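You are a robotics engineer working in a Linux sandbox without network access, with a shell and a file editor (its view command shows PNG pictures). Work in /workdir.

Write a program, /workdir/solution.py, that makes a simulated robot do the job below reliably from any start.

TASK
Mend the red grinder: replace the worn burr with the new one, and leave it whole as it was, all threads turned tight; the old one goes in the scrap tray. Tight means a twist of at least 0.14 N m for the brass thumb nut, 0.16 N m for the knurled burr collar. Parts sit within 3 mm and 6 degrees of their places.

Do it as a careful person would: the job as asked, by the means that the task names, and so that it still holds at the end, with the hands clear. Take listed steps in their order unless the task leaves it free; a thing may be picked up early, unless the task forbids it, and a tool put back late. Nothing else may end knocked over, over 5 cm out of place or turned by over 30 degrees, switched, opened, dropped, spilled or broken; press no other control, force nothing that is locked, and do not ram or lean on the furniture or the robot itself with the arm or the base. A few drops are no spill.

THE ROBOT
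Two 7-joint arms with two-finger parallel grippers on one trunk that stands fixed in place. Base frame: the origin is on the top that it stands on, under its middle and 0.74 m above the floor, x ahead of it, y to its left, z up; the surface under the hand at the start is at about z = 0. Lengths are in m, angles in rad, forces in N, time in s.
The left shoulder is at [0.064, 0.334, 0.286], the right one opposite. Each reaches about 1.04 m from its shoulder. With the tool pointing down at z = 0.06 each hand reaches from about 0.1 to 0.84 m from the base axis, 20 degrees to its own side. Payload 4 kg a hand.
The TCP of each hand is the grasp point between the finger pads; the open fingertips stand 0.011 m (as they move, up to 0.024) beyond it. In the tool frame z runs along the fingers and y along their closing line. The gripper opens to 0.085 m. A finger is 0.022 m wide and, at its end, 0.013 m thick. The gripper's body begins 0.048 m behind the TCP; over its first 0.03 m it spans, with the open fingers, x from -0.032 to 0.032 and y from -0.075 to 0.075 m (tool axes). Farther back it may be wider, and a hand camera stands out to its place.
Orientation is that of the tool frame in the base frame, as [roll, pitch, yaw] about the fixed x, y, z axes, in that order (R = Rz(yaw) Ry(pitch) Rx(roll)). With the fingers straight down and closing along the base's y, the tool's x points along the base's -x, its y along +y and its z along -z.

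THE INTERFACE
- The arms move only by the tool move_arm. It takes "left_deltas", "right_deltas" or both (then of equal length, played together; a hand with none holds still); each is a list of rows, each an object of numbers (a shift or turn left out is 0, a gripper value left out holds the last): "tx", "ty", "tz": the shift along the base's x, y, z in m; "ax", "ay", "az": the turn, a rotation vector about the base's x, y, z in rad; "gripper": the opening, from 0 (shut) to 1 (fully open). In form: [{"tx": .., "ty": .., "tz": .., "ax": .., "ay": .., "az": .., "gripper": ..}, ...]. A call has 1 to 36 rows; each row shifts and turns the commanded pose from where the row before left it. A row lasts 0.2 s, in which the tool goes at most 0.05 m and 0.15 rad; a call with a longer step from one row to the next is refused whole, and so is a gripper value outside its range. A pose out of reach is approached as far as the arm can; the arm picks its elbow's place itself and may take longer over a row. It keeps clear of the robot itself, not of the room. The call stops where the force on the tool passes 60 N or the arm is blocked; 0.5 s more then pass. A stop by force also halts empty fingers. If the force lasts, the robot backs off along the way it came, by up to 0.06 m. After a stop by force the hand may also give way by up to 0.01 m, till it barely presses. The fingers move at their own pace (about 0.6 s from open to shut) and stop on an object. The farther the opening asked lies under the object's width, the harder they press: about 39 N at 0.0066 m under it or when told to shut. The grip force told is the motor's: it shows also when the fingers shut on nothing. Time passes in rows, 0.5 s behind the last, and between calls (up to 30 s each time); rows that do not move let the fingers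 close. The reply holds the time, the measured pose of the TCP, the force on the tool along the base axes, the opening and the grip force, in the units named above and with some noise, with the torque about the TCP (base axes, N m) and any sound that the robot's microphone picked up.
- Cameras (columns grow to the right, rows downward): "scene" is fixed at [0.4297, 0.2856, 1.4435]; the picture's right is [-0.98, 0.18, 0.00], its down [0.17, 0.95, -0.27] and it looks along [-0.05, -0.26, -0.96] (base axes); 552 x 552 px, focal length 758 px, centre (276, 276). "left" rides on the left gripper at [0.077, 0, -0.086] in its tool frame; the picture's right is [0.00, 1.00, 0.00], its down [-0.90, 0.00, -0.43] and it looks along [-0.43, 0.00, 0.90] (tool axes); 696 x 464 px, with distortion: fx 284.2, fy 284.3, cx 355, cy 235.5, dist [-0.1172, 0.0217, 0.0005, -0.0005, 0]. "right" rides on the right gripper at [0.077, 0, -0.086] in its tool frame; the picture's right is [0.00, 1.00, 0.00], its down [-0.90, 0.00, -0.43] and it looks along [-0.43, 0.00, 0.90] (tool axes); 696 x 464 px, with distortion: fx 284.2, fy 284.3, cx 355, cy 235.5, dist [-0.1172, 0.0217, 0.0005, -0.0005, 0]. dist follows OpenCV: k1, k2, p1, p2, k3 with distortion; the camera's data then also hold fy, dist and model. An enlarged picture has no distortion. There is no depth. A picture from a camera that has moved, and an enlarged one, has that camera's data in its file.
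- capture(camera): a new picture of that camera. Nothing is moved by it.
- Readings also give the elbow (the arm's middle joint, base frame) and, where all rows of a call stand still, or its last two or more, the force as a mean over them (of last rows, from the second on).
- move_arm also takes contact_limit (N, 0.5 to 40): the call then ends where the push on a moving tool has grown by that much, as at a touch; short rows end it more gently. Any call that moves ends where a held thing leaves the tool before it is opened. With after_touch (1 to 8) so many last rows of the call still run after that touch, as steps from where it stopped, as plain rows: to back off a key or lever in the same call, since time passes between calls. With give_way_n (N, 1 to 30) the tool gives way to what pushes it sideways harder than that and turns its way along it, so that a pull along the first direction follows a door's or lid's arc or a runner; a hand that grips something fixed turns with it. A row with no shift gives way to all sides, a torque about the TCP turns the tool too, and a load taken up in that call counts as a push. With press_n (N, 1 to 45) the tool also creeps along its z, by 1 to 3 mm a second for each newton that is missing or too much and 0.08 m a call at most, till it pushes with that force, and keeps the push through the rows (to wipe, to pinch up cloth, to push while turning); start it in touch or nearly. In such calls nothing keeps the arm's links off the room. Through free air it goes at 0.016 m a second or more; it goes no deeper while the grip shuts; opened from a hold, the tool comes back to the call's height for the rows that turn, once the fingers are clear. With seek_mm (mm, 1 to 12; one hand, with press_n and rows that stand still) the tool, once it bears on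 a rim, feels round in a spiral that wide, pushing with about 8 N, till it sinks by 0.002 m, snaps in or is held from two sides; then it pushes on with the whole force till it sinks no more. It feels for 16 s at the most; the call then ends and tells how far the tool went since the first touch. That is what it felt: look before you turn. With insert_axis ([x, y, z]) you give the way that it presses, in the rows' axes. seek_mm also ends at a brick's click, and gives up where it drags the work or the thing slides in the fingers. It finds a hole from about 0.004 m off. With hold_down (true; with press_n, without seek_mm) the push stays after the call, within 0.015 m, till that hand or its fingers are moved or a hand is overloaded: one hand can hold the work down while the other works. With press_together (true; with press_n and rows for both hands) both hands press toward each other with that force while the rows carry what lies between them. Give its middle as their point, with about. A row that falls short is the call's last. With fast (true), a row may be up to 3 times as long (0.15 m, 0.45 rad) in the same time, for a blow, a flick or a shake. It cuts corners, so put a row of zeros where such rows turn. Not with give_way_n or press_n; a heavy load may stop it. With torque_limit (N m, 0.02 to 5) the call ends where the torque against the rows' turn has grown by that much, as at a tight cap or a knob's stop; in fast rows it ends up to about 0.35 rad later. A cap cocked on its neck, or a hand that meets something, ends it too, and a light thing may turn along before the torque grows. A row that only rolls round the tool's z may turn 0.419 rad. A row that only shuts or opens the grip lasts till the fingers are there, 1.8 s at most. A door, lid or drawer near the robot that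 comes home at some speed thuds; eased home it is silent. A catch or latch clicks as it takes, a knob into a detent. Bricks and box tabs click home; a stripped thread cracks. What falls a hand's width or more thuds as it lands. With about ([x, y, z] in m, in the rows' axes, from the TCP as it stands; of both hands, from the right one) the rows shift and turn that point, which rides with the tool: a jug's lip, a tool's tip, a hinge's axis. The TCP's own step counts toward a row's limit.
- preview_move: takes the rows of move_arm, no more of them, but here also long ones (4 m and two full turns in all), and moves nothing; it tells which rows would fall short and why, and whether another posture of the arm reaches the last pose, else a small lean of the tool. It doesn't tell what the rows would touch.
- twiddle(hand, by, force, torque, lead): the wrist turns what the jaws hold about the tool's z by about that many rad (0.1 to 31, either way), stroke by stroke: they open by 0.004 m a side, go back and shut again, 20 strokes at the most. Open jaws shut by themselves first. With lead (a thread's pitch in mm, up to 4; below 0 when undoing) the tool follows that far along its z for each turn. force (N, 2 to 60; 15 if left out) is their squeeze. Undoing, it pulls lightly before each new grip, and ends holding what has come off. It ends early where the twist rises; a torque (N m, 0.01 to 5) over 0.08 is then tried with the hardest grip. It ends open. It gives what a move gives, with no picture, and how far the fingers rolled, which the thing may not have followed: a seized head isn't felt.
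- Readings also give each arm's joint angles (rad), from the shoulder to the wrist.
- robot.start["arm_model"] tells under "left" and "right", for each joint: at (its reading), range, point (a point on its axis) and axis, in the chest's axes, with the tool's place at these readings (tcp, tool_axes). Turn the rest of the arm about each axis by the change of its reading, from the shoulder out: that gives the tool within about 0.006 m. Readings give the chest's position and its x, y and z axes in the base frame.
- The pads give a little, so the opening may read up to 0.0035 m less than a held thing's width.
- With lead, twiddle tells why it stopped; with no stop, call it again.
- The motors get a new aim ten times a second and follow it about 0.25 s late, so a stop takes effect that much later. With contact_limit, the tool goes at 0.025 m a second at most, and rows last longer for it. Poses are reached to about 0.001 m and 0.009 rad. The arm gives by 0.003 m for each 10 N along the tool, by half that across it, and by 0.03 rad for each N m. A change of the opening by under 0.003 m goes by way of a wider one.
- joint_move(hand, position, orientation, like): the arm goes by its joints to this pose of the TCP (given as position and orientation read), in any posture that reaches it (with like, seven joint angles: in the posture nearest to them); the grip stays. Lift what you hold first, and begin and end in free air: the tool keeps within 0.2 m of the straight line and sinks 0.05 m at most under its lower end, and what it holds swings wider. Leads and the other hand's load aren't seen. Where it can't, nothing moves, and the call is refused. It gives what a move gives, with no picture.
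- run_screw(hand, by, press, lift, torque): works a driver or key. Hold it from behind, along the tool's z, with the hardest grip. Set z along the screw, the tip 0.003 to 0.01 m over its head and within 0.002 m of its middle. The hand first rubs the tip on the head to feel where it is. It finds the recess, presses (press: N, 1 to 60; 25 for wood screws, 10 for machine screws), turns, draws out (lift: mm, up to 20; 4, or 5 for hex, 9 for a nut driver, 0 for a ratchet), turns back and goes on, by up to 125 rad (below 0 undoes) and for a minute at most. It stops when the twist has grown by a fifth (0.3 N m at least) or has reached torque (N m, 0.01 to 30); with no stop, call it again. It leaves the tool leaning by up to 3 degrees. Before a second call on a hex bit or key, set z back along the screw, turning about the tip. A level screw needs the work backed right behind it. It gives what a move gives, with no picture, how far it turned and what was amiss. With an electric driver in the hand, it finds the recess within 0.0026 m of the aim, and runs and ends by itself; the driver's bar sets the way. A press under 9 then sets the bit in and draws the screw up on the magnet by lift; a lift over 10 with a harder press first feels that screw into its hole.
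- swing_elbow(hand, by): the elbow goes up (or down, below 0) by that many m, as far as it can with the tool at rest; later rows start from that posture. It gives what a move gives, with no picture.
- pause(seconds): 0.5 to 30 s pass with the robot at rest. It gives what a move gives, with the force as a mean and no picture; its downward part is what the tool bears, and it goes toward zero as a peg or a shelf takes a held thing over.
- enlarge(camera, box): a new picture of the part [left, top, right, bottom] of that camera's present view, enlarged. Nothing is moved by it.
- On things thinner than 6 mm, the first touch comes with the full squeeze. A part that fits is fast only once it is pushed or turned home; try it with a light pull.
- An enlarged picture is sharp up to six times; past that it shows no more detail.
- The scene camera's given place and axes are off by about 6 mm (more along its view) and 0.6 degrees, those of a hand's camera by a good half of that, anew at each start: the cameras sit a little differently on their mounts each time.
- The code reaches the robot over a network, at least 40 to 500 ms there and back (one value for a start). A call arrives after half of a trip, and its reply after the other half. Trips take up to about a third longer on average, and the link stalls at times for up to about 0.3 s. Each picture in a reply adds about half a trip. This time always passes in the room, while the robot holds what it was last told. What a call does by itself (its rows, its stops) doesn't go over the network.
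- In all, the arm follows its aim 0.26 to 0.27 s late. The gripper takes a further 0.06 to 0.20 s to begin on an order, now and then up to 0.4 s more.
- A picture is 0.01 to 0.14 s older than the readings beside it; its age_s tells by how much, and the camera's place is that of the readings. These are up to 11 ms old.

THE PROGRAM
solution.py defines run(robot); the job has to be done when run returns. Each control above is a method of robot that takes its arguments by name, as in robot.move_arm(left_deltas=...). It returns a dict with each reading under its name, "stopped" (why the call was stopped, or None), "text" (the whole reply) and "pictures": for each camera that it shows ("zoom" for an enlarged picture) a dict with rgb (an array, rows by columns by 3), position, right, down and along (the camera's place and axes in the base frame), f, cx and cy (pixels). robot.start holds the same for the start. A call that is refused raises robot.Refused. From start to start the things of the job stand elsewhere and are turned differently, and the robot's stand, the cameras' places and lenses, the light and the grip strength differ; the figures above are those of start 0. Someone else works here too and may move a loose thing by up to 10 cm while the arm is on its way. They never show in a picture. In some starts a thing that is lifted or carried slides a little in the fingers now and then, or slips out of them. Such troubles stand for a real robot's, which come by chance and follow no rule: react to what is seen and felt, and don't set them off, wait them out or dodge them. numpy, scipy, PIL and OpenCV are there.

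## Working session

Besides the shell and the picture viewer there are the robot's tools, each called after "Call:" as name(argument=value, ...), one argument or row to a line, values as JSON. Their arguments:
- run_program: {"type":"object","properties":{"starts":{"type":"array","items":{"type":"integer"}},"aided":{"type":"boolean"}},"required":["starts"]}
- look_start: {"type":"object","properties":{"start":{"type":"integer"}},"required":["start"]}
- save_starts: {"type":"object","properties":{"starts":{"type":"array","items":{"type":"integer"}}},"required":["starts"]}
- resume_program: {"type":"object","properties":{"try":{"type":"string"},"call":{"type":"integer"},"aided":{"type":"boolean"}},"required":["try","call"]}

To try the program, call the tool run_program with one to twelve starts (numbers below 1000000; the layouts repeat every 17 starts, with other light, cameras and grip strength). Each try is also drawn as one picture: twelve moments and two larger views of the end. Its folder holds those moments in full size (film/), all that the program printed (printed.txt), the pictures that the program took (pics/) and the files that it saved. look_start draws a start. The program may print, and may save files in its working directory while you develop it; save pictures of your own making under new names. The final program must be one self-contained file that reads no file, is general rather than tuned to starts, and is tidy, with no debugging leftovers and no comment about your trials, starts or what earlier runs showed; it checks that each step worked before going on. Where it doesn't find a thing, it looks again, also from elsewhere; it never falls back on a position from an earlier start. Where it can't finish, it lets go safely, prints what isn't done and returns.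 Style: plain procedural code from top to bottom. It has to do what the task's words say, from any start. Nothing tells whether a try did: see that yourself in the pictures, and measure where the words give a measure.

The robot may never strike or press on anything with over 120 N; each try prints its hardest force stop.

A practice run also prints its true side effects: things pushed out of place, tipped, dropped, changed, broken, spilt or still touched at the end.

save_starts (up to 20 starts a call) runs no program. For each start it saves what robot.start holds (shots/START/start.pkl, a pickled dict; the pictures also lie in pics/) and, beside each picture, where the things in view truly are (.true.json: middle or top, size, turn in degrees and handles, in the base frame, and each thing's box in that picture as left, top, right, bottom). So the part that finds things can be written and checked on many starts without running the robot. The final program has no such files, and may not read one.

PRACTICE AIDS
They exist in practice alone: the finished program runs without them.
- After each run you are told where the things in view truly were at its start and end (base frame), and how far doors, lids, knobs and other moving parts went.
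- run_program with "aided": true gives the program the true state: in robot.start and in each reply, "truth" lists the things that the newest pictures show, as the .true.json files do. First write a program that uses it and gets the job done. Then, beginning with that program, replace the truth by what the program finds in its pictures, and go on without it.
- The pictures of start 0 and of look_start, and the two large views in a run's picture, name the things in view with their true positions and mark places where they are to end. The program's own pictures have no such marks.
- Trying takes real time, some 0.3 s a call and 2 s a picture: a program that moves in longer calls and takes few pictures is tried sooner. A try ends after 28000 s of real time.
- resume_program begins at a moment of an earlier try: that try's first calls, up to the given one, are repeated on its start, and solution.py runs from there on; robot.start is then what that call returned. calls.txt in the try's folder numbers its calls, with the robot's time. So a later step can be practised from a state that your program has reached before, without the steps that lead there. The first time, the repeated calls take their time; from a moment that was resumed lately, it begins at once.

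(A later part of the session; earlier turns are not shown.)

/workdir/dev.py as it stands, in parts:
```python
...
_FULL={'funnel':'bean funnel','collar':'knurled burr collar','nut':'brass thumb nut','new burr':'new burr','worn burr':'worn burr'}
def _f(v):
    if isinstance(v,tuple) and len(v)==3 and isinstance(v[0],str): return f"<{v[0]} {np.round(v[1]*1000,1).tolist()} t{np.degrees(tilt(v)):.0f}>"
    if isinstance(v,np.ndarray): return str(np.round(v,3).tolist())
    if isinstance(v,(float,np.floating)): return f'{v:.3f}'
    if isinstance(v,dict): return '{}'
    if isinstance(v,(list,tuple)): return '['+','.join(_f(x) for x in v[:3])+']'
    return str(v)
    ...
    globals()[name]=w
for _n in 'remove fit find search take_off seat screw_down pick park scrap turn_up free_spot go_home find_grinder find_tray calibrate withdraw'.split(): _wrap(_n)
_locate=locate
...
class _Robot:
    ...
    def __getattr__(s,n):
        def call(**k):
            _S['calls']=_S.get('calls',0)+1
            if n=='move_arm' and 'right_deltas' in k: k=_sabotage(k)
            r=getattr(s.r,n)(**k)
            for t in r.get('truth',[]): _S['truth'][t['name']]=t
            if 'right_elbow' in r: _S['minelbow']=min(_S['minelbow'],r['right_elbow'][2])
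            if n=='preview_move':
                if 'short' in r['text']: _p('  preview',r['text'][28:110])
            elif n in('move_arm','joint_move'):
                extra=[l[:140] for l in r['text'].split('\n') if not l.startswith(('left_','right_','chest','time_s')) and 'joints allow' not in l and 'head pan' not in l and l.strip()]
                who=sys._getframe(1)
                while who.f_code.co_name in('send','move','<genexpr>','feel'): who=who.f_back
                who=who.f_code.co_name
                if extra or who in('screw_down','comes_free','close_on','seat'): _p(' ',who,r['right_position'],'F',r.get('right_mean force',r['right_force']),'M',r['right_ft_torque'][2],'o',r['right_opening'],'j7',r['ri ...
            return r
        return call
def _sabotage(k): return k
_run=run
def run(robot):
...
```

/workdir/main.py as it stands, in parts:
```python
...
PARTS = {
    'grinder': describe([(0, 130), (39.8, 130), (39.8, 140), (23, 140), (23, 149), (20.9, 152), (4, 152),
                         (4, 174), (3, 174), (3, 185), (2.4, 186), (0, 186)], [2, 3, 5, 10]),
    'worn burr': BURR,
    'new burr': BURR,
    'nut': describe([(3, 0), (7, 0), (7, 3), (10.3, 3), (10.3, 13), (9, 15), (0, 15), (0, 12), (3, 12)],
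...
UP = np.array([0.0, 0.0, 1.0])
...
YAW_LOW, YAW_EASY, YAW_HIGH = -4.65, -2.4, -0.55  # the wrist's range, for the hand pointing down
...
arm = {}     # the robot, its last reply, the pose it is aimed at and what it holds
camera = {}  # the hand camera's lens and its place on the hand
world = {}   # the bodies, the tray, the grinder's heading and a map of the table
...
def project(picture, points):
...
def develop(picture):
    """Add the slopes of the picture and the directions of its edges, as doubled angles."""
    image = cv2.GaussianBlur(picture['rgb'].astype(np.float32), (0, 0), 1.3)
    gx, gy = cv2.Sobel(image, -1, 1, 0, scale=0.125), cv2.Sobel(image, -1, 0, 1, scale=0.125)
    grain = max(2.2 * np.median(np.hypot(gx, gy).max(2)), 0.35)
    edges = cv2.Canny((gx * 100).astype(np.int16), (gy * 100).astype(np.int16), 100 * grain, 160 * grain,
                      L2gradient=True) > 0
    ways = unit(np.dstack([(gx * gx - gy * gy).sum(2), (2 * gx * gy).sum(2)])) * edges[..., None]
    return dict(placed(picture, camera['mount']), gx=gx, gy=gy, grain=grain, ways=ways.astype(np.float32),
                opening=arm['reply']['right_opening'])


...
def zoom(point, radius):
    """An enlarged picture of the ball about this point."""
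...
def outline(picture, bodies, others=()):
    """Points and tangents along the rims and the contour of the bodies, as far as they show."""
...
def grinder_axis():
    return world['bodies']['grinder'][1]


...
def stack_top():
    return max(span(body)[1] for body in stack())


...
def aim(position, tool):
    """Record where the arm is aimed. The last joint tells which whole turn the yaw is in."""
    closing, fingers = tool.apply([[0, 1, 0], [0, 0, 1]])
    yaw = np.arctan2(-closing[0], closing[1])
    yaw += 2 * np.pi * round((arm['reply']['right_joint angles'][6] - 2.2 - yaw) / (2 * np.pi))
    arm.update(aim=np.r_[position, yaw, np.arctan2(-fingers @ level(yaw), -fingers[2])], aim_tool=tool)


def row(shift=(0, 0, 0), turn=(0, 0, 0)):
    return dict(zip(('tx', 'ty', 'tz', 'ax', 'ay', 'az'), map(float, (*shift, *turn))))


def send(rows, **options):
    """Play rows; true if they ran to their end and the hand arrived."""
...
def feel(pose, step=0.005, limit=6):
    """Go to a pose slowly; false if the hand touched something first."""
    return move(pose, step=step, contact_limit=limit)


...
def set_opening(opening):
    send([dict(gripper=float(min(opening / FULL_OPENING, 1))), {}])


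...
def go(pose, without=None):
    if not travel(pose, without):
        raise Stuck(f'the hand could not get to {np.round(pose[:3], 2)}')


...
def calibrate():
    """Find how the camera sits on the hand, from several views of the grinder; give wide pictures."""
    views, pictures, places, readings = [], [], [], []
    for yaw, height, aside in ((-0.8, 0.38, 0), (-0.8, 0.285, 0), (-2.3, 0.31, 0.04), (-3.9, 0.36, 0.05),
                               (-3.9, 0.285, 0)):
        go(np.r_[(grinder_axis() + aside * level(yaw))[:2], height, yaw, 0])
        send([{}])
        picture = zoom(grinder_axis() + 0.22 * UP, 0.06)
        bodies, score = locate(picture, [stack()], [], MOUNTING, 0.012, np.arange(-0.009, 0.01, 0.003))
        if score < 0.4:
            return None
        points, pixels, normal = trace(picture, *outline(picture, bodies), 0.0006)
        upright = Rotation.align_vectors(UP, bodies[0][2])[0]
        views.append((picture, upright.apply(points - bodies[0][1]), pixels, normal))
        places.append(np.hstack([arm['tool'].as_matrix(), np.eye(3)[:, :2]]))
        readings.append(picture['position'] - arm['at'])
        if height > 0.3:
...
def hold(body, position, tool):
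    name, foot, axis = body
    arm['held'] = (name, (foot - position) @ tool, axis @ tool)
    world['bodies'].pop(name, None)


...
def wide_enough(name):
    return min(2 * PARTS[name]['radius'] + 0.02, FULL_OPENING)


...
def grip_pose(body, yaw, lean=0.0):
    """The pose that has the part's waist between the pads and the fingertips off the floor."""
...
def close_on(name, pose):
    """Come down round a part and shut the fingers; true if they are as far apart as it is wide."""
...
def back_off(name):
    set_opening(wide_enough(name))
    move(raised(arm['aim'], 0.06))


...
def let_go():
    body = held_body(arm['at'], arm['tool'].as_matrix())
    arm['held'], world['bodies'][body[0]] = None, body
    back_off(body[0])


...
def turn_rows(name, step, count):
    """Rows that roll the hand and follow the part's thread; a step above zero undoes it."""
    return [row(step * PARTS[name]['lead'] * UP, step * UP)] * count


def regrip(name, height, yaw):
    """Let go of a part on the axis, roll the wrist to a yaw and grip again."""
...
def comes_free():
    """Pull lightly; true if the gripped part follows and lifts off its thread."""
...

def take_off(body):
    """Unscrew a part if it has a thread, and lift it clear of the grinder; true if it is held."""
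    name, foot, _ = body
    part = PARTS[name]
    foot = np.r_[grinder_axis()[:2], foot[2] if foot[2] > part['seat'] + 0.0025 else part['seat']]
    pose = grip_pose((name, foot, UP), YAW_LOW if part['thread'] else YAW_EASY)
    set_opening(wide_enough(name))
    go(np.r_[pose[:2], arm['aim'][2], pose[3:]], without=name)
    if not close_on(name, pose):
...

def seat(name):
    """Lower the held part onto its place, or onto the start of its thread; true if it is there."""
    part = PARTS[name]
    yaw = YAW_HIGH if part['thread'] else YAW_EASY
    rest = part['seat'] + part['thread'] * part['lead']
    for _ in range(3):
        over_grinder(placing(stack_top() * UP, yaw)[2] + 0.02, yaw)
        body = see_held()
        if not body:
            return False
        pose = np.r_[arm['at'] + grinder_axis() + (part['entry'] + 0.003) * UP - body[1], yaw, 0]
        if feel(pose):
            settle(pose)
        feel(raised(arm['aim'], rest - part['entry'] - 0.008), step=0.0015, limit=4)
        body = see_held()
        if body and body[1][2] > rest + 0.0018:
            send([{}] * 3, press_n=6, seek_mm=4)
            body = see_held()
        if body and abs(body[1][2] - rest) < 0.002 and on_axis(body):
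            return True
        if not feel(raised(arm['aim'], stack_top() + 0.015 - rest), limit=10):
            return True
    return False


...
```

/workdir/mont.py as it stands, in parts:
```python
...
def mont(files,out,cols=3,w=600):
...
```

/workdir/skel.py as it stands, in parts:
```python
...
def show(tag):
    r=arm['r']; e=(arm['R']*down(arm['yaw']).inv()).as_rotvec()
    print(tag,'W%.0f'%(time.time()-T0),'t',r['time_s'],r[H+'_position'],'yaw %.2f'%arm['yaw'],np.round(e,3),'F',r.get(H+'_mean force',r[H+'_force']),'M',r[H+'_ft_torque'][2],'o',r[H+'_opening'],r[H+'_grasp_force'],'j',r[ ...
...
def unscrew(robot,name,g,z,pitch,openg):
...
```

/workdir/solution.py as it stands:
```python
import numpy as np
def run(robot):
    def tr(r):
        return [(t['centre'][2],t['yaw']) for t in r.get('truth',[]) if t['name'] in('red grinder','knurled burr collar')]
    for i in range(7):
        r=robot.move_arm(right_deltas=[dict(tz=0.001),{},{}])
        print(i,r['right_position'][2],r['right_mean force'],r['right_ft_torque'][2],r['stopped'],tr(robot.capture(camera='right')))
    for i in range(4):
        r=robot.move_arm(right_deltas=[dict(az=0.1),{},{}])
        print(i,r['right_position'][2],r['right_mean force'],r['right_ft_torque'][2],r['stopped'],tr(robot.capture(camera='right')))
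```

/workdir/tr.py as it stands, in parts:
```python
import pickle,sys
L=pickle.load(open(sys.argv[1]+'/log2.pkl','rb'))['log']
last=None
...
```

```bash
cd /workdir && python3 - <<'E'
s=open('main.py').read()
a=s.index('def take_off(body):'); b=s.index('def seat(name):')
s=s[:a]+'''def unscrew(name, height):
    """Undo the part gripped at this height, stroke by stroke; true once it comes free.

    At its start a thread jams rather than lets go, and would drag the grinder round:
    hence the pull before each stroke, and the limit on the twist.
    """
    part = PARTS[name]
    turned = 0.0
    for _ in range(int(part['thread'] / 4) + 8):
        if comes_free():
            return True
        regrip(name, height + min(turned, part['thread']) * part['lead'], YAW_LOW)
        send([row(0.0005 * UP)] + turn_rows(name, 0.41, 10), torque_limit=0.55)
        turned += arm['aim'][3] - YAW_LOW
    return False


def take_off(body):
    """Unscrew a part if it has a thread, and lift it clear of the grinder."""
    name, foot, _ = body
    part = PARTS[name]
    foot = np.r_[grinder_axis()[:2], foot[2] if foot[2] > part['seat'] + 0.0025 else part['seat']]
    pose = grip_pose((name, foot, UP), YAW_LOW if part['thread'] else YAW_EASY)
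    set_opening(wide_enough(name))
    go(np.r_[pose[:2], arm['aim'][2], pose[3:]], without=name)
    if not close_on(name, pose) or part['thread'] and not unscrew(name, pose[2]):
        back_off(name)
        return
    hold((name, foot, UP), pose[:3], arm['tool'].as_matrix())
    if not feel(np.r_[arm['aim'][:2], pose[2] + stack_top() + 0.015 - foot[2], arm['aim'][3:]], limit=10):
        let_go()


'''+s[b:]
s=s.replace("MOUNTING, 0.012, np.arange(-0.009, 0.01, 0.003))","MOUNTING, 0.025, np.arange(-0.012, 0.013, 0.003))")
s=s.replace("picture = zoom(grinder_axis() + 0.22 * UP, 0.06)","picture = zoom(grinder_axis() + 0.22 * UP, 0.065)")
open('main.py','w').write(s)
d=open('dev.py').read()
d=d.replace("""            if n=='move_arm' and 'right_deltas' in k: k=_sabotage(k)
""","""            if n=='move_arm' and 'right_deltas' in k: k=_sabotage(s.r,k)
""")
d=d.replace("def _sabotage(k): return k\n",'''_PLAN=dict(p=0.0,most=3,nudge=0.0)
def _sabotage(r,k):
    if 'rng' not in _S: _S['rng']=np.random.default_rng(int(r.start['pictures']['scene']['rgb'].sum())+_PLAN.get('seed',0)); _S['drops']=[]
    f=sys._getframe(2); names=[]
    while f: names.append(f.f_code.co_name); f=f.f_back
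    rows=k['right_deltas']; rng=_S['rng']
    if arm['held'] and 'travel' in names and 'feel' not in names and len(rows)>3 and len(_S['drops'])<_PLAN['most'] and 'turn_up' not in names:
        name=arm['held'][0]
        if _S['drops'].count(name)<_PLAN.get('each',1) and rng.random()<_PLAN['p']*_PLAN.get('w',{}).get(name,1):
            i=int(rng.integers(0,len(rows)-1)); _S['drops'].append(name)
            a=r.move_arm(right_deltas=rows[:i]+[dict(rows[i],gripper=1.0),rows[i+1]]); _S['calls']+=1
            print('DROP',name,'at',a['right_position'],'call',_S['calls'])
            r.move_arm(right_deltas=[{},{},{}]); _S['calls']+=1
            aim(np.array(a['right_position']),Rotation.from_euler('xyz',a['right_orientation']))
            rows.clear()
            return dict(right_deltas=[dict(gripper=0.0),{}])
    return k
''')
d=d.replace("def _f(v):\n","def _f(v):\n    if isinstance(v,np.ndarray): v=v.astype(float)\n")
d=d.replace("'remove fit find search take_off seat","'remove fit find search take_off unscrew seat")
d=d.replace("'screw_down','comes_free','close_on','seat'","'screw_down','comes_free','close_on','seat','unscrew'")
open('dev.py','w').write(d)
E
cat > build.sh <<'E'
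#!/bin/bash
# usage: build.sh "<python dict update for _PLAN>"
cd /workdir; cat main.py dev.py > solution.py; echo "_PLAN.update($1)" >> solution.py; python3 -c "import solution"
E
chmod +x build.sh; ./build.sh "p=0.3,most=2"
```

```text
(no output)
```

Call:
run_program(
  starts=[1,2,3,4,6,7,8,9,10,11,12,13],
  aided=true,
)

```text
start 1: the program ran to its end; ended at 574 s after 348 calls; force stops 0; side effects: none; picture: runs/016_start1/film.png
truly, at the start (base frame, m): red grinder middle [0.481, -0.116, 0.093], turned 146.0 degrees; new burr middle [0.277, -0.029, 0.012], turned 162.0 degrees; bean funnel middle [0.463, -0.142, 0.223], turned 146.0 degrees; brass thumb nut middle [0.463, -0.142, 0.183], turned 146.0 degrees; knurled burr collar middle [0.463, -0.142, 0.173], turned 146.0 degrees; scrap top [0.191, 0.134, 0.004], turned 135.0 degrees
truly, at the end (base frame, m): red grinder middle [0.481, -0.116, 0.093], turned 146.0 degrees; new burr middle [0.464, -0.142, 0.164], turned 162.0 degrees; bean funnel middle [0.59, -0.24, 0.028], turned 146.0 degrees; brass thumb nut middle [0.407, -0.057, 0.008], turned -168.0 degrees; knurled burr collar middle [0.31, -0.24, 0.033], turned -84.0 degrees; worn burr middle [0.204, 0.152, 0.016], turned 155.0 degrees; scrap top [0.191, 0.134, 0.004], turned 135.0 degrees
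DROP nut at [0.3949, -0.0398, 0.122] call 167
The nut slipped out of the fingers.
DROP worn burr at [0.2, 0.1288, 0.0489] call 187
The worn burr slipped out of the fingers.
Stopped: the nut could not be fitted. Not done: fit the nut, fit the collar, fit the funnel, check the worn burr
 346  570.0  > withdraw
 348  573.6  END minelbow 0.5045 wall 846 mount [-3.534, 0.245, 4.732, -4.359, 0.879, 0.523] bias [0.632, -0.689, 0.0] [76.853, 0.057, -86.138] heading 54.0

start 2: the program ran to its end; ended at 138 s after 58 calls; force stops 0; side effects: none; picture: runs/016_start2/film.png
truly, at the start (base frame, m): red grinder middle [0.344, -0.179, 0.093], turned 85.0 degrees; new burr middle [0.262, 0.192, 0.012], turned 51.0 degrees; bean funnel middle [0.313, -0.176, 0.223], turned 85.0 degrees; brass thumb nut middle [0.313, -0.176, 0.183], turned 85.0 degrees; knurled burr collar middle [0.313, -0.176, 0.173], turned 85.0 degrees; worn burr middle [0.313, -0.176, 0.164], turned 85.0 degrees; scrap top [0.12, 0.134, 0.004], turned 135.0 degrees; leaflet middle [0.3, -0.559, 0.133], turned 140.0 degrees
truly, at the end (base frame, m): red grinder middle [0.344, -0.179, 0.093], turned 85.0 degrees; new burr middle [0.262, 0.192, 0.012], turned 51.0 degrees; bean funnel middle [0.318, -0.037, 0.029], turned 63.0 degrees; brass thumb nut middle [0.313, -0.176, 0.183], turned 85.0 degrees; knurled burr collar middle [0.313, -0.176, 0.173], turned 85.0 degrees; worn burr middle [0.313, -0.176, 0.164], turned 85.0 degrees; scrap top [0.12, 0.134, 0.004], turned 135.0 degrees; leaflet middle [0.3, -0.559, 0.133], turned 140.0 degrees
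DROP funnel at [0.3586, -0.0509, 0.1915] call 42
The funnel slipped out of the fingers.
Stopped: the hand could not get to [ 0.18 -0.36  0.12]. Not done: take off the funnel, take off the collar, take off the nut, take off the worn burr, fit the new burr, fit the nut, fit the collar, fit the funnel, check the worn burr
  56  133.8  > withdraw
  58  137.4  END minelbow 0.6527 wall 186 mount [-1.254, -1.264, -0.154, -3.694, -7.61, 8.167] bias [-0.953, -0.015, 0.0] [76.916, 0.101, -86.151] heading 357.0

start 3: the program ran to its end; ended at 85 s after 56 calls; force stops 0; side effects: none; picture: runs/016_start3/film.png
truly, at the start (base frame, m): red grinder middle [0.461, -0.253, 0.093], turned 91.0 degrees; new burr middle [0.369, -0.053, 0.012], turned 69.0 degrees; bean funnel middle [0.43, -0.253, 0.223], turned 91.0 degrees; knurled burr collar middle [0.43, -0.253, 0.173], turned 91.0 degrees; scrap top [0.191, 0.064, 0.004], turned 135.0 degrees; leaflet middle [0.341, -0.534, 0.133], turned 121.0 degrees
truly, at the end (base frame, m): red grinder middle [0.461, -0.253, 0.093], turned 91.0 degrees; new burr middle [0.369, -0.053, 0.012], turned 69.0 degrees; bean funnel middle [0.43, -0.253, 0.223], turned 91.0 degrees; brass thumb nut middle [0.43, -0.253, 0.183], turned 91.0 degrees; knurled burr collar middle [0.43, -0.253, 0.173], turned 91.0 degrees; worn burr middle [0.43, -0.253, 0.164], turned 91.0 degrees; scrap top [0.191, 0.064, 0.004], turned 135.0 degrees; leaflet middle [0.341, -0.534, 0.133], turned 121.0 degrees
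Stopped: the camera could not be calibrated on the grinder. Not done: take off the funnel, take off the collar, take off the nut, take off the worn burr, fit the new burr, fit the nut, fit the collar, fit the funnel, check the worn burr
  54   82.4  > withdraw
  56   84.8  END minelbow 0.6908 wall 146 mount [0.0, 0.0, 0.0, 0.0, 0.0, 0.0] bias [0.0, 0.0, 0.0] [76.2, -0.59, -85.8] heading 0.0

start 4: the program ran to its end; ended at 848 s after 421 calls; force stops 0; side effects: none; picture: runs/016_start4/film.png
truly, at the start (base frame, m): red grinder middle [0.52, -0.142, 0.093], turned 134.0 degrees; new burr middle [0.434, -0.049, 0.012], turned 15.0 degrees; bean funnel middle [0.497, -0.164, 0.223], turned 134.0 degrees; brass thumb nut middle [0.497, -0.164, 0.183], turned 134.0 degrees; knurled burr collar middle [0.497, -0.164, 0.173], turned 134.0 degrees; worn burr middle [0.497, -0.164, 0.164], turned 134.0 degrees; scrap top [0.294, -0.007, 0.004], turned -60.0 degrees; scrap tray middle [0.294, -0.007, 0.014], turned -60.0 degrees; leaflet middle [0.375, -0.519, 0.133], turned 149.0 degrees
truly, at the end (base frame, m): red grinder middle [0.519, -0.143, 0.093], turned 134.0 degrees; new burr middle [0.497, -0.165, 0.164], turned -92.0 degrees; bean funnel middle [0.497, -0.164, 0.223], turned 45.0 degrees; brass thumb nut middle [0.497, -0.165, 0.183], turned -126.0 degrees; knurled burr collar middle [0.497, -0.165, 0.173], turned -7.0 degrees; worn burr middle [0.296, -0.011, 0.016], turned 123.0 degrees; scrap top [0.294, -0.007, 0.004], turned -60.0 degrees; scrap tray middle [0.294, -0.007, 0.014], turned -60.0 degrees
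DROP funnel at [0.565, -0.2326, 0.232] call 42
The funnel slipped out of the fingers.
DROP collar at [0.6097, -0.2779, 0.0759] call 149
The grinder is mended, and the worn burr is in the scrap tray.
 419  843.5  > withdraw
 421  848.0  END minelbow 0.426 wall 1308 mount [-0.253, 0.779, 6.622, -2.78, -1.475, 3.665] bias [0.974, 0.323, 0.0] [76.866, -0.065, -86.2] heading 45.0

start 6: the program ran to its end; ended at 612 s after 341 calls; force stops 0; side effects: none; picture: runs/016_start6/film.png
truly, at the start (base frame, m): red grinder middle [0.366, -0.065, 0.093], turned 133.0 degrees; new burr middle [0.261, 0.046, 0.012], turned 61.0 degrees; bean funnel middle [0.343, -0.087, 0.223], turned 133.0 degrees; brass thumb nut middle [0.343, -0.087, 0.183], turned 133.0 degrees; knurled burr collar middle [0.343, -0.087, 0.173], turned 133.0 degrees; scrap top [0.18, 0.15, 0.004], turned -136.0 degrees; scrap tray middle [0.18, 0.15, 0.014], turned -136.0 degrees
truly, at the end (base frame, m): red grinder middle [0.365, -0.066, 0.093], turned 133.0 degrees; new burr middle [0.343, -0.087, 0.164], turned -7.0 degrees; bean funnel middle [0.343, -0.087, 0.223], turned 133.0 degrees; knurled burr collar middle [0.342, -0.087, 0.173], turned -8.0 degrees; worn burr middle [0.18, 0.15, 0.016], turned 46.0 degrees; scrap top [0.18, 0.15, 0.004], turned -136.0 degrees; scrap tray middle [0.18, 0.15, 0.014], turned -136.0 degrees
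The grinder is mended, and the worn burr is in the scrap tray.
 339  607.9  > withdraw
 341  611.7  END minelbow 0.4914 wall 1039 mount [-0.368, 0.771, 1.072, 3.908, 1.902, 1.674] bias [0.45, 0.669, 0.0] [76.699, -0.118, -86.136] heading 45.0

start 7: the program ran to its end; ended at 280 s after 102 calls; force stops 0; side effects: gr hopper on the floor; picture: runs/016_start7/film.png
truly, at the start (base frame, m): red grinder middle [0.349, -0.146, 0.093], turned 115.0 degrees; new burr middle [0.341, 0.059, 0.012], turned -152.0 degrees; bean funnel middle [0.32, -0.16, 0.223], turned 115.0 degrees; brass thumb nut middle [0.32, -0.16, 0.183], turned 115.0 degrees; knurled burr collar middle [0.32, -0.16, 0.173], turned 115.0 degrees; scrap top [0.12, 0.064, 0.004], turned 135.0 degrees
truly, at the end (base frame, m): red grinder middle [0.349, -0.146, 0.093], turned 115.0 degrees; new burr middle [0.341, 0.059, 0.012], turned -152.0 degrees; bean funnel middle [0.831, -0.69, -0.712], turned -134.0 degrees; brass thumb nut middle [0.32, -0.16, 0.183], turned 115.0 degrees; knurled burr collar middle [0.32, -0.16, 0.173], turned 115.0 degrees; worn burr middle [0.32, -0.16, 0.164], turned 115.0 degrees; scrap top [0.12, 0.064, 0.004], turned 135.0 degrees
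DROP funnel at [0.3664, -0.2068, 0.2696] call 40
The funnel slipped out of the fingers.
Stopped: the hand could not get to [-0.   -0.34  0.12]. Not done: take off the funnel, take off the collar, take off the nut, take off the worn burr, fit the new burr, fit the nut, fit the collar, fit the funnel, check the worn burr
 100  277.3  > withdraw
 102  279.9  END minelbow 0.6419 wall 413 mount [2.252, -0.185, 0.415, 3.492, -0.993, -2.809] bias [-0.279, -0.762, 0.0] [76.824, 0.186, -86.234] heading 29.999999999999996

start 8: the program ran to its end; ended at 616 s after 344 calls; force stops 0; side effects: none; picture: runs/016_start8/film.png
truly, at the start (base frame, m): red grinder middle [0.514, -0.182, 0.093], turned 122.0 degrees; new burr middle [0.407, 0.082, 0.012], turned 104.0 degrees; bean funnel middle [0.487, -0.198, 0.223], turned 122.0 degrees; brass thumb nut middle [0.487, -0.198, 0.183], turned 122.0 degrees; knurled burr collar middle [0.487, -0.198, 0.173], turned 122.0 degrees; scrap top [0.296, -0.004, 0.004], turned -120.0 degrees; scrap tray middle [0.296, -0.004, 0.014], turned -120.0 degrees
truly, at the end (base frame, m): red grinder middle [0.513, -0.182, 0.093], turned 122.0 degrees; new burr middle [0.486, -0.198, 0.164], turned 104.0 degrees; bean funnel middle [0.487, -0.198, 0.223], turned 121.0 degrees; brass thumb nut middle [0.486, -0.199, 0.183], turned -50.0 degrees; knurled burr collar middle [0.486, -0.199, 0.173], turned -18.0 degrees; worn burr middle [0.295, 0.0, 0.016], turned 49.0 degrees; scrap top [0.296, -0.003, 0.004], turned -120.0 degrees; scrap tray middle [0.296, -0.003, 0.014], turned -120.0 degrees
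DROP collar at [0.3091, -0.2007, 0.0743] call 85
The grinder is mended, and the worn burr is in the scrap tray.
 342  612.5  > withdraw
 344  616.1  END minelbow 0.4941 wall 999 mount [-2.581, -0.773, -2.71, -1.254, -0.58, 5.173] bias [-0.535, 0.414, 0.0] [76.771, 0.032, -86.132] heading 36.0

start 9: the program ran to its end; ended at 677 s after 350 calls; force stops 0; side effects: none; picture: runs/016_start9/film.png
truly, at the start (base frame, m): red grinder middle [0.358, -0.2, 0.093], turned 122.0 degrees; new burr middle [0.324, -0.052, 0.012], turned -19.0 degrees; bean funnel middle [0.332, -0.216, 0.223], turned 122.0 degrees; knurled burr collar middle [0.332, -0.216, 0.173], turned 122.0 degrees; scrap top [0.212, 0.156, 0.004], turned 138.0 degrees; leaflet middle [0.362, -0.548, 0.133], turned 128.0 degrees
truly, at the end (base frame, m): red grinder middle [0.358, -0.2, 0.093], turned 122.0 degrees; new burr middle [0.331, -0.217, 0.164], turned -54.0 degrees; bean funnel middle [0.331, -0.216, 0.223], turned 122.0 degrees; knurled burr collar middle [0.331, -0.217, 0.173], turned -18.0 degrees; worn burr middle [0.212, 0.156, 0.016], turned 128.0 degrees; scrap top [0.212, 0.156, 0.004], turned 138.0 degrees; scrap tray middle [0.212, 0.156, 0.014], turned 138.0 degrees
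The grinder is mended, and the worn burr is in the scrap tray.
 348  672.8  > withdraw
 350  677.0  END minelbow 0.4813 wall 1060 mount [-1.598, -2.39, -0.611, -0.786, -1.464, 5.9] bias [-0.753, -0.489, 0.0] [76.708, -0.003, -86.024] heading 36.0

start 10: the program ran to its end; ended at 646 s after 360 calls; force stops 0; side effects: none; picture: runs/016_start10/film.png
truly, at the start (base frame, m): red grinder middle [0.486, -0.117, 0.093], turned 108.0 degrees; new burr middle [0.339, 0.123, 0.012], turned 30.0 degrees; bean funnel middle [0.456, -0.127, 0.223], turned 108.0 degrees; knurled burr collar middle [0.456, -0.127, 0.173], turned 108.0 degrees; scrap top [0.191, 0.064, 0.004], turned 135.0 degrees; leaflet middle [0.356, -0.521, 0.133], turned 116.0 degrees
truly, at the end (base frame, m): red grinder middle [0.486, -0.118, 0.093], turned 108.0 degrees; new burr middle [0.456, -0.127, 0.164], turned 26.0 degrees; bean funnel middle [0.51, -0.278, 0.028], turned 108.0 degrees; brass thumb nut middle [0.544, -0.063, 0.026], turned 104.0 degrees; knurled burr collar middle [0.25, -0.18, 0.033], turned 96.0 degrees; worn burr middle [0.191, 0.066, 0.016], turned 110.0 degrees; scrap top [0.191, 0.064, 0.004], turned 135.0 degrees
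The collar slipped out of the fingers.
DROP new burr at [0.3541, 0.0909, 0.0982] call 200
The new burr slipped out of the fingers.
DROP nut at [0.403, -0.0251, 0.1103] call 236
The nut slipped out of the fingers.
The nut slipped out of the fingers.
Stopped: the nut was not found. Not done: fit the nut, fit the collar, fit the funnel, check the worn burr
 358  639.6  > withdraw
 360  645.5  END minelbow 0.4171 wall 1068 mount [3.132, 0.856, -9.178, 2.055, -0.279, 3.058] bias [-0.516, -0.615, 0.0] [76.472, 0.001, -85.474] heading 21.0

start 11: the program ran to its end; ended at 289 s after 182 calls; force stops 0; side effects: none; picture: runs/016_start11/film.png
truly, at the start (base frame, m): red grinder middle [0.344, -0.183, 0.093], turned 114.0 degrees; new burr middle [0.132, 0.176, 0.012], turned -8.0 degrees; bean funnel middle [0.316, -0.196, 0.223], turned 114.0 degrees; brass thumb nut middle [0.316, -0.196, 0.183], turned 114.0 degrees; knurled burr collar middle [0.316, -0.196, 0.173], turned 114.0 degrees; scrap top [0.305, 0.066, 0.004], turned 177.0 degrees; scrap tray middle [0.305, 0.066, 0.014], turned 177.0 degrees; leaflet middle [0.342, -0.611, 0.133], turned 132.0 degrees
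truly, at the end (base frame, m): red grinder middle [0.344, -0.183, 0.093], turned 114.0 degrees; new burr middle [0.132, 0.176, 0.012], turned -8.0 degrees; bean funnel middle [0.347, -0.308, 0.029], turned 101.0 degrees; brass thumb nut middle [0.316, -0.196, 0.183], turned 114.0 degrees; knurled burr collar middle [0.316, -0.196, 0.173], turned 114.0 degrees; worn burr middle [0.316, -0.196, 0.164], turned 114.0 degrees; scrap top [0.305, 0.066, 0.004], turned 177.0 degrees; leaflet middle [0.317, -0.633, 0.133], turned 138.0 degrees
DROP funnel at [0.4298, -0.3195, 0.1508] call 53
The funnel slipped out of the fingers.
Stopped: the funnel could not be taken off and put away. Not done: take off the funnel, take off the collar, take off the nut, take off the worn burr, fit the new burr, fit the nut, fit the collar, fit the funnel, check the worn burr
 180  285.8  > withdraw
 182  288.8  END minelbow 0.6526 wall 425 mount [4.086, 3.404, 2.635, 2.531, 7.812, -4.736] bias [0.57, 0.522, 0.0] [76.841, -0.013, -86.265] heading 27.0

start 12: the program ran to its end; ended at 1285 s after 547 calls; force stops 0; side effects: gr scrap was pushed out of place; picture: runs/016_start12/film.png
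truly, at the start (base frame, m): red grinder middle [0.283, -0.14, 0.093], turned 114.0 degrees; new burr middle [0.323, 0.131, 0.012], turned 2.0 degrees; bean funnel middle [0.254, -0.152, 0.223], turned 114.0 degrees; brass thumb nut middle [0.254, -0.152, 0.183], turned 114.0 degrees; knurled burr collar middle [0.254, -0.152, 0.173], turned 114.0 degrees; worn burr middle [0.254, -0.152, 0.164], turned 114.0 degrees; scrap top [0.208, 0.072, 0.004], turned -156.0 degrees
truly, at the end (base frame, m): red grinder middle [0.283, -0.14, 0.093], turned 114.0 degrees; new burr middle [0.253, -0.153, 0.164], turned 1.0 degrees; bean funnel middle [0.472, -0.2, 0.028], turned 114.0 degrees; brass thumb nut middle [0.254, -0.153, 0.183], turned 54.0 degrees; knurled burr collar middle [0.747, -0.25, 0.033], turned -139.0 degrees; worn burr middle [0.667, -0.185, 0.016], turned 104.0 degrees; scrap top [0.665, -0.182, 0.004], turned 119.0 degrees
DROP collar at [0.3915, -0.0869, 0.1382] call 82
The collar slipped out of the fingers.
DROP nut at [0.32, -0.0413, 0.1262] call 219
The nut slipped out of the fingers.
The nut slipped out of the fingers.
Stopped: the hand could not get to [ 0.06 -0.34  0.13]. Not done: fit the collar, fit the funnel, check the worn burr
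 547 1283.5     withdraw [0.1245, -0.3123, 0.3808] F [-0.8, -0.1, 0.3] M -0.01 o 0.0851 j7 -0.077 hardest press of base, trunk or arm so far: 68 N stops so far: 1
 547 1284.8  END minelbow 0.3364 wall 1942 mount [0.573, 1.913, 1.179, -6.299, 4.115, 0.677] bias [-0.716, 0.301, 0.0] [76.777, 0.122, -86.214] heading 27.0

start 13: the program ran to its end; ended at 712 s after 400 calls; force stops 0; side effects: none; picture: runs/016_start13/film.png
truly, at the start (base frame, m): red grinder middle [0.378, -0.118, 0.093], turned 158.0 degrees; new burr middle [0.318, 0.157, 0.012], turned -38.0 degrees; bean funnel middle [0.366, -0.147, 0.223], turned 158.0 degrees; brass thumb nut middle [0.366, -0.147, 0.183], turned 158.0 degrees; knurled burr collar middle [0.366, -0.147, 0.173], turned 158.0 degrees; scrap top [0.191, 0.134, 0.004], turned 135.0 degrees; scrap tray middle [0.191, 0.134, 0.014], turned 135.0 degrees
truly, at the end (base frame, m): red grinder middle [0.376, -0.119, 0.093], turned 159.0 degrees; new burr middle [0.365, -0.149, 0.164], turned -37.0 degrees; bean funnel middle [0.365, -0.149, 0.223], turned -33.0 degrees; brass thumb nut middle [0.365, -0.149, 0.183], turned 53.0 degrees; knurled burr collar middle [0.365, -0.149, 0.173], turned 18.0 degrees; worn burr middle [0.19, 0.137, 0.016], turned 161.0 degrees; scrap top [0.191, 0.134, 0.004], turned 135.0 degrees; scrap tray middle [0.191, 0.134, 0.014], turned 135.0 degrees
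DROP nut at [0.3706, -0.1593, 0.2298] call 150
The nut slipped out of the fingers.
DROP funnel at [0.3632, -0.1501, 0.2715] call 347
The funnel slipped out of the fingers.
The grinder is mended, and the worn burr is in the scrap tray.
 400  709.8     withdraw [0.1917, 0.1354, 0.3812] F [0.0, -0.1, -0.5] M 0.01 o 0.0853 j7 -1.192 hardest press of base, trunk or arm so far: 58 N
 400  711.5  END minelbow 0.3568 wall 1156 mount [-0.929, 2.2, 4.205, 0.869, 7.606, 6.288] bias [-0.059, 0.726, 0.0] [76.824, -0.042, -86.096] heading 69.0
```

```bash
cd /workdir && for s in 3 2; do echo == $s; cut -c1-190 runs/016_start$s/out.txt | grep -v colour; done
```

```text
== 3
   1    5.2  > go_home
   3   17.2  > find_grinder
   6   18.7     see_axis #2 0.71 <grinder [429.2, -251.9, 0.9] t0>  0.4s
   6   18.7  > calibrate
   9   22.6     calibrate #3 0.67 <grinder [428.8, -252.3, 1.1] t0>  0.4s
  13   26.0     calibrate #5 0.73 <grinder [429.0, -252.1, 1.2] t0>  0.5s
  16   31.1     calibrate #6 0.71 <grinder [431.9, -252.4, 1.1] t0>  0.5s
  20   36.4     calibrate #8 0.38 <grinder [429.2, -254.2, -6.8] t0>  0.4s
  20   36.4  > find_grinder
  23   41.7     see_axis #10 0.71 <grinder [429.2, -251.9, 1.2] t0>  0.5s
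  23   41.7  > calibrate
  26   46.0     calibrate #11 0.67 <grinder [428.7, -252.6, 1.4] t0>  0.4s
  30   49.3     calibrate #13 0.73 <grinder [429.0, -252.3, 1.2] t0>  0.4s
  33   54.2     calibrate #14 0.71 <grinder [431.6, -252.3, 1.3] t0>  0.6s
  37   59.6     calibrate #16 0.38 <grinder [431.9, -256.3, -5.8] t0>  0.5s
  37   59.6  > find_grinder
  40   65.0     see_axis #18 0.71 <grinder [429.3, -251.8, 1.0] t0>  0.4s
  40   65.0  > calibrate
  43   68.9     calibrate #19 0.67 <grinder [429.0, -252.5, 1.1] t0>  0.4s
  47   72.3     calibrate #21 0.72 <grinder [429.2, -252.3, 1.3] t0>  0.4s
  50   77.3     calibrate #22 0.74 <grinder [431.9, -252.3, 1.3] t0>  0.4s
  54   82.4     calibrate #24 0.38 <grinder [432.2, -256.1, -5.5] t0>  0.4s
Stopped: the camera could not be calibrated on the grinder. Not done: take off the funnel, take off the collar, take off the nut, take off the worn burr, fit the new burr, fit the nut, fit t
  54   82.4  > withdraw
  56   84.8  END minelbow 0.6908 wall 146 mount [0.0, 0.0, 0.0, 0.0, 0.0, 0.0] bias [0.0, 0.0, 0.0] [76.2, -0.59, -85.8] heading 0.0
== 2
   1    3.8  > go_home
   3    9.4  > find_grinder
   6   12.0     see_axis #2 0.70 <grinder [314.4, -176.3, 0.2] t0>  0.5s
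   6   12.0  > calibrate
   9   18.2     calibrate #3 0.72 <grinder [313.6, -173.3, 0.1] t0>  0.4s
  13   23.6     calibrate #5 0.74 <grinder [313.3, -173.9, 0.3] t0>  0.5s
  16   30.1     calibrate #6 0.76 <grinder [313.3, -177.8, 0.3] t0>  0.5s
  20   37.4     calibrate #8 0.68 <grinder [309.6, -178.0, 0.4] t0>  0.5s
  24   43.0     calibrate #10 0.74 <grinder [309.3, -178.4, 0.3] t0>  0.4s
  24   43.0  < calibrate [{},{},{}]
  27   49.5    examine #12 0.85 <new burr [261.9, 191.6, 0.0] t0> err [-0.1, -0.3, 0.0] t0 0.5s
  27   49.5  > remove funnel
  27   49.5   > find funnel
  29   56.1      see_axis #13 0.76 <grinder [312.2, -176.1, 0.2] t0>  0.4s
  30   56.1      examine_axis #14 0.90 <funnel [312.4, -175.9, 195.3] t0> err [-0.5, 0.1, 0.3] t0 0.2s
  30   56.1   < find <funnel [312.4, -175.9, 195.3] t0>
  30   56.1   > take_off <funnel [312.4, -175.9, 195.3] t0>
  33   62.6      close_on [0.3137, -0.1766, 0.244] F [-0.4, 0.2, -0.3] M 0.06 o 0.0803 j7 0.15
  39   76.2   > park
  39   76.2    > free_spot
  40   76.2    < free_spot [[0.37, -0.02, 0.0],-2.400]
DROP funnel at [0.3586, -0.0509, 0.1915] call 42
The funnel slipped out of the fingers.
  43   83.4   > find funnel
  44   85.5    > search funnel [0.359, -0.051, 0.192]
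  47   89.2       examine #16 0.14 <funnel [277.6, 172.5, 29.3] t89> err [-53.6, 234.2, 1.0] t73 2.4s
  48   89.2       examine #17 0.24 <funnel [322.0, -44.6, 0.0] t1> err [4.2, -7.3, -1.0] t73 3.3s
  49   89.2       examine #18 0.39 <funnel [194.0, -371.4, 29.9] t90> err [-146.3, -317.4, 1.0] t73 2.2s
  49   89.2       examine #18 0.54 <funnel [147.2, -338.9, 29.8] t90> err [-149.4, -319.9, 0.9] t73 2.7s
  49   89.2    < search <funnel [147.2, -338.9, 29.8] t90>
  49   89.2   < find <funnel [147.2, -338.9, 29.8] t90>
  49   89.2   > turn_up <funnel [147.2, -338.9, 29.8] t90>
  49   89.2    > pick <funnel [147.2, -338.9, 29.8] t90> [0.176, -0.363, 0.04, -3.841, 0.0]
  52  109.0       travel [0.1757, -0.3641, 0.1868] F [0.4, 1.0, 0.7] M -0.01 o 0.08 j7 -0.384 right hand out of reach, approached as far as the arm can: row 25 (row 25: joint 4 at its end (1
  52  115.1     > go_home
  56  127.6       travel [0.1764, -0.3649, 0.1853] F [-0.2, -0.7, 1.4] M -0.02 o 0.08 j7 -0.244 right hand out of reach, approached as far as the arm can: row 26 (row 26: joint 4 at its end 
Stopped: the hand could not get to [ 0.18 -0.36  0.12]. Not done: take off the funnel, take off the collar, take off the nut, take off the worn burr, fit the new burr, fit the nut, fit the c
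  56  133.8  > withdraw
  58  137.4  END minelbow 0.6527 wall 186 mount [-1.254, -1.264, -0.154, -3.694, -7.61, 8.167] bias [-0.953, -0.015, 0.0] [76.916, 0.101, -86.151] heading 357.0
```

```bash
cd /workdir && for s in 13 12; do echo == $s; grep -n "hardest" runs/016_start$s/out.txt | head -2 | cut -c1-250; done; n=$(grep -n hardest runs/016_start13/out.txt | head -1 | cut -d: -f1); sed -n "$((n-22)),$((n+8))p" runs/016_start13/out.txt | cut -c1-220; cat mont.py; grep -n "def draw" -A14 vis.py
```

```text
== 13
266: 368  665.8      set_down [0.555, -0.165, 0.0464] F [-1.4, 1.0, -0.9] M -0.01 o 0.0592 j7 0.911 the right upper arm leant on something, up to 55 N hardest press of base, trunk or arm so far: 55 N
267: 369  669.0      set_opening [0.5552, -0.1645, 0.046] F [-0.16, 0.0, -0.05] M -0.01 o 0.0807 j7 0.909 the right upper arm leant on something, up to 58 N hardest press of base, trunk or arm so far: 58 N
== 12
287: 358  816.5       travel [0.2539, 0.042, 0.0741] F [-1.1, 0.1, -0.6] M -0.02 o 0.0413 j7 0.932 the right upper arm leant on something, up to 21 N hardest press of base, trunk or arm so far: 40 N
289: 360  822.6       pick [0.2538, 0.0434, 0.0749] F [-0.4, -0.8, 0.4] M 0.02 o 0.0413 j7 0.916 the right upper arm leant on something, up to 23 N hardest press of base, trunk or arm so far: 41 N
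 337  616.0   > pick <funnel [511.0, -219.7, 0.0] t0> [0.511, -0.22, 0.048, -2.4, 0.0]
 340  620.0      pick #50 0.87 <funnel [511.1, -219.5, 0.0] t0> err [0.1, 0.5, 0.0] t0 0.1s
 342  621.0      close_on [0.5112, -0.2192, 0.047] F [-0.9, -0.4, 0.4] M -0.01 o 0.0802 j7 -0.241
 345  628.4   < pick True
 345  628.4   > seat funnel
DROP funnel at [0.3632, -0.1501, 0.2715] call 347
The funnel slipped out of the fingers.
 348  633.7   > find funnel
 351  636.7      examine_axis #51 0.17 <funnel [365.6, -147.3, 191.8] t1> err [-82.4, 78.4, 190.8] t73 0.1s
 351  636.7    > search funnel [0.364, -0.15, 0.271]
 354  640.4       examine #53 0.64 <funnel [427.1, -209.4, 20.8] t73> err [-0.1, -0.4, -0.1] t73 4.2s
 354  640.4       colour funnel [-0.208, 0.047, -0.008] True
 354  640.4    < search <funnel [427.1, -209.4, 20.8] t73>
 354  640.4   < find <funnel [427.1, -209.4, 20.8] t73>
 354  640.4   > turn_up <funnel [427.1, -209.4, 20.8] t73>
 355  640.4    > pick <funnel [427.1, -209.4, 20.8] t73> [0.46, -0.236, 0.04, -3.825, -0.663]
 358  649.4       pick #54 0.90 <funnel [427.4, -209.4, 20.7] t73> err [0.1, -0.3, 0.1] t73 0.1s
 360  650.5       close_on [0.4615, -0.2344, 0.0403] F [0.4, 0.0, -0.9] M 0.01 o 0.0795 j7 -0.927
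 364  659.4    < pick True
 364  659.4    > free_spot [0.838, -0.663]
 366  659.4    < free_spot [[0.55, -0.16, 0.0],-1.500]
 367  659.4      travel [0.5536, -0.164, 0.0678] F [0.8, -0.2, -0.3] M -0.04 o 0.0592 j7 0.915 the right upper arm leant on something, up to 21 N
 368  665.8      set_down [0.555, -0.165, 0.0464] F [-1.4, 1.0, -0.9] M -0.01 o 0.0592 j7 0.911 the right upper arm leant on something, up to 55 N hardest press of base, trunk or arm so far: 55 N
 369  669.0      set_opening [0.5552, -0.1645, 0.046] F [-0.16, 0.0, -0.05] M -0.01 o 0.0807 j7 0.909 the right upper arm leant on something, up to 58 N hardest press of base, trunk or arm so far: 58 N
 370  670.2      back_off [0.5522, -0.164, 0.0993] F [0.0, -0.4, -0.3] M 0.02 o 0.0807 j7 0.899 the right upper arm leant on something, up to 53 N hardest press of base, trunk or arm so far: 58 N
 370  671.2   > find funnel
 371  671.2      travel [0.5566, -0.158, 0.1304] F [-0.2, 0.0, -0.1] M 0.01 o 0.0807 j7 -0.183 hardest press of base, trunk or arm so far: 58 N
 372  673.9      examine #55 0.84 <funnel [555.0, -159.4, 0.0] t0> err [-0.0, -0.5, 0.0] t0 1.7s
 372  673.9      colour funnel [-0.54, -0.004, -0.004] True
 372  673.9   < find <funnel [555.0, -159.4, 0.0] t0>
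 372  673.9   > pick <funnel [555.0, -159.4, 0.0] t0> [0.555, -0.16, 0.048, -2.4, 0.0]
import sys,cv2,numpy as np,os
def mont(files,out,cols=3,w=600):
    ims=[]
    for f in files:
        im=cv2.imread(f) if isinstance(f,str) else f
        s=w/im.shape[1]; im=cv2.resize(im,None,fx=s,fy=s,interpolation=cv2.INTER_AREA if s<1 else cv2.INTER_CUBIC)
        im=im[:,:w]
        if isinstance(f,str): cv2.putText(im,os.path.basename(f)[:-4],(5,18),0,0.6,(0,255,255),2)
        ims.append(im)
    rows=[]
    for i in range(0,len(ims),cols):
        r=ims[i:i+cols]; h=max(x.shape[0] for x in r)
        row=np.zeros((h,w*cols,3),np.uint8)
        for j,x in enumerate(r): row[:x.shape[0],j*w:j*w+x.shape[1]]=x
        rows.append(row)
    cv2.imwrite(out,np.vstack(rows))
if __name__=='__main__':
    mont(sys.argv[4:],sys.argv[1],int(sys.argv[2]),int(sys.argv[3]))
151:def draw(pic,points,colour=(0,255,0),im=None):
152-    im=pic['rgb'][:,:,::-1].copy() if im is None else im
153-    for u,v in project(pic,points): cv2.circle(im,(int(u*16),int(v*16)),20,colour,-1,16,4)
154-    return im
```

```bash
cd /workdir && cat > show.py <<'E'
"""usage: show.py run_folder out cols w idx..."""
import sys,pickle,cv2,numpy as np
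import main as M
from mont import mont
def load(folder):
    D=pickle.load(open(folder+'/log2.pkl','rb'))
    M.world.update(D['world']); M.camera.update(D['camera']); M.arm['held']=None
    return D
def pic(D,i,dev=False):
    p=dict(D['log'][i]); p['rgb']=cv2.imdecode(p['rgb'],1)
    if dev:
        M.arm['reply']={'right_opening':p['opening']}
        q=M.develop(p); q.update({k:p[k] for k in('eye','axes','tcp','tool')}); return q
    return p
def drawn(D,i,fits=True):
    p=pic(D,i); im=p['rgb'][:,:,::-1].copy()
    im=np.clip(255*(im/255.)**0.7,0,255).astype(np.uint8)
    for bodies,others,score in (p.get('fits',[])[-1:] if fits else []):
        for u,v in M.project(p,M.outline(p,bodies,others)[0]): cv2.circle(im,(int(u*16),int(v*16)),18,(0,255,0),-1,16,4)
        cv2.putText(im,f'{bodies[0][0]} {score:.2f}',(5,50),0,0.8,(0,255,255),2)
    cv2.putText(im,f'#{i}',(5,22),0,0.8,(0,255,255),2)
    return im
if __name__=='__main__':
    D=load(sys.argv[1]); mont([drawn(D,int(i)) for i in sys.argv[5:]],sys.argv[2],int(sys.argv[3]),int(sys.argv[4]))
E
python3 - <<'E'
import show,cv2
from mont import mont
D=show.load('runs/016_start3'); a=[show.drawn(D,i) for i in (6,8)]
D=show.load('runs/016_start2'); a+=[show.drawn(D,i) for i in (15,16,17,18)]
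mont(a,'v/a.png',3,520)
E
```

```text
(no output)
```

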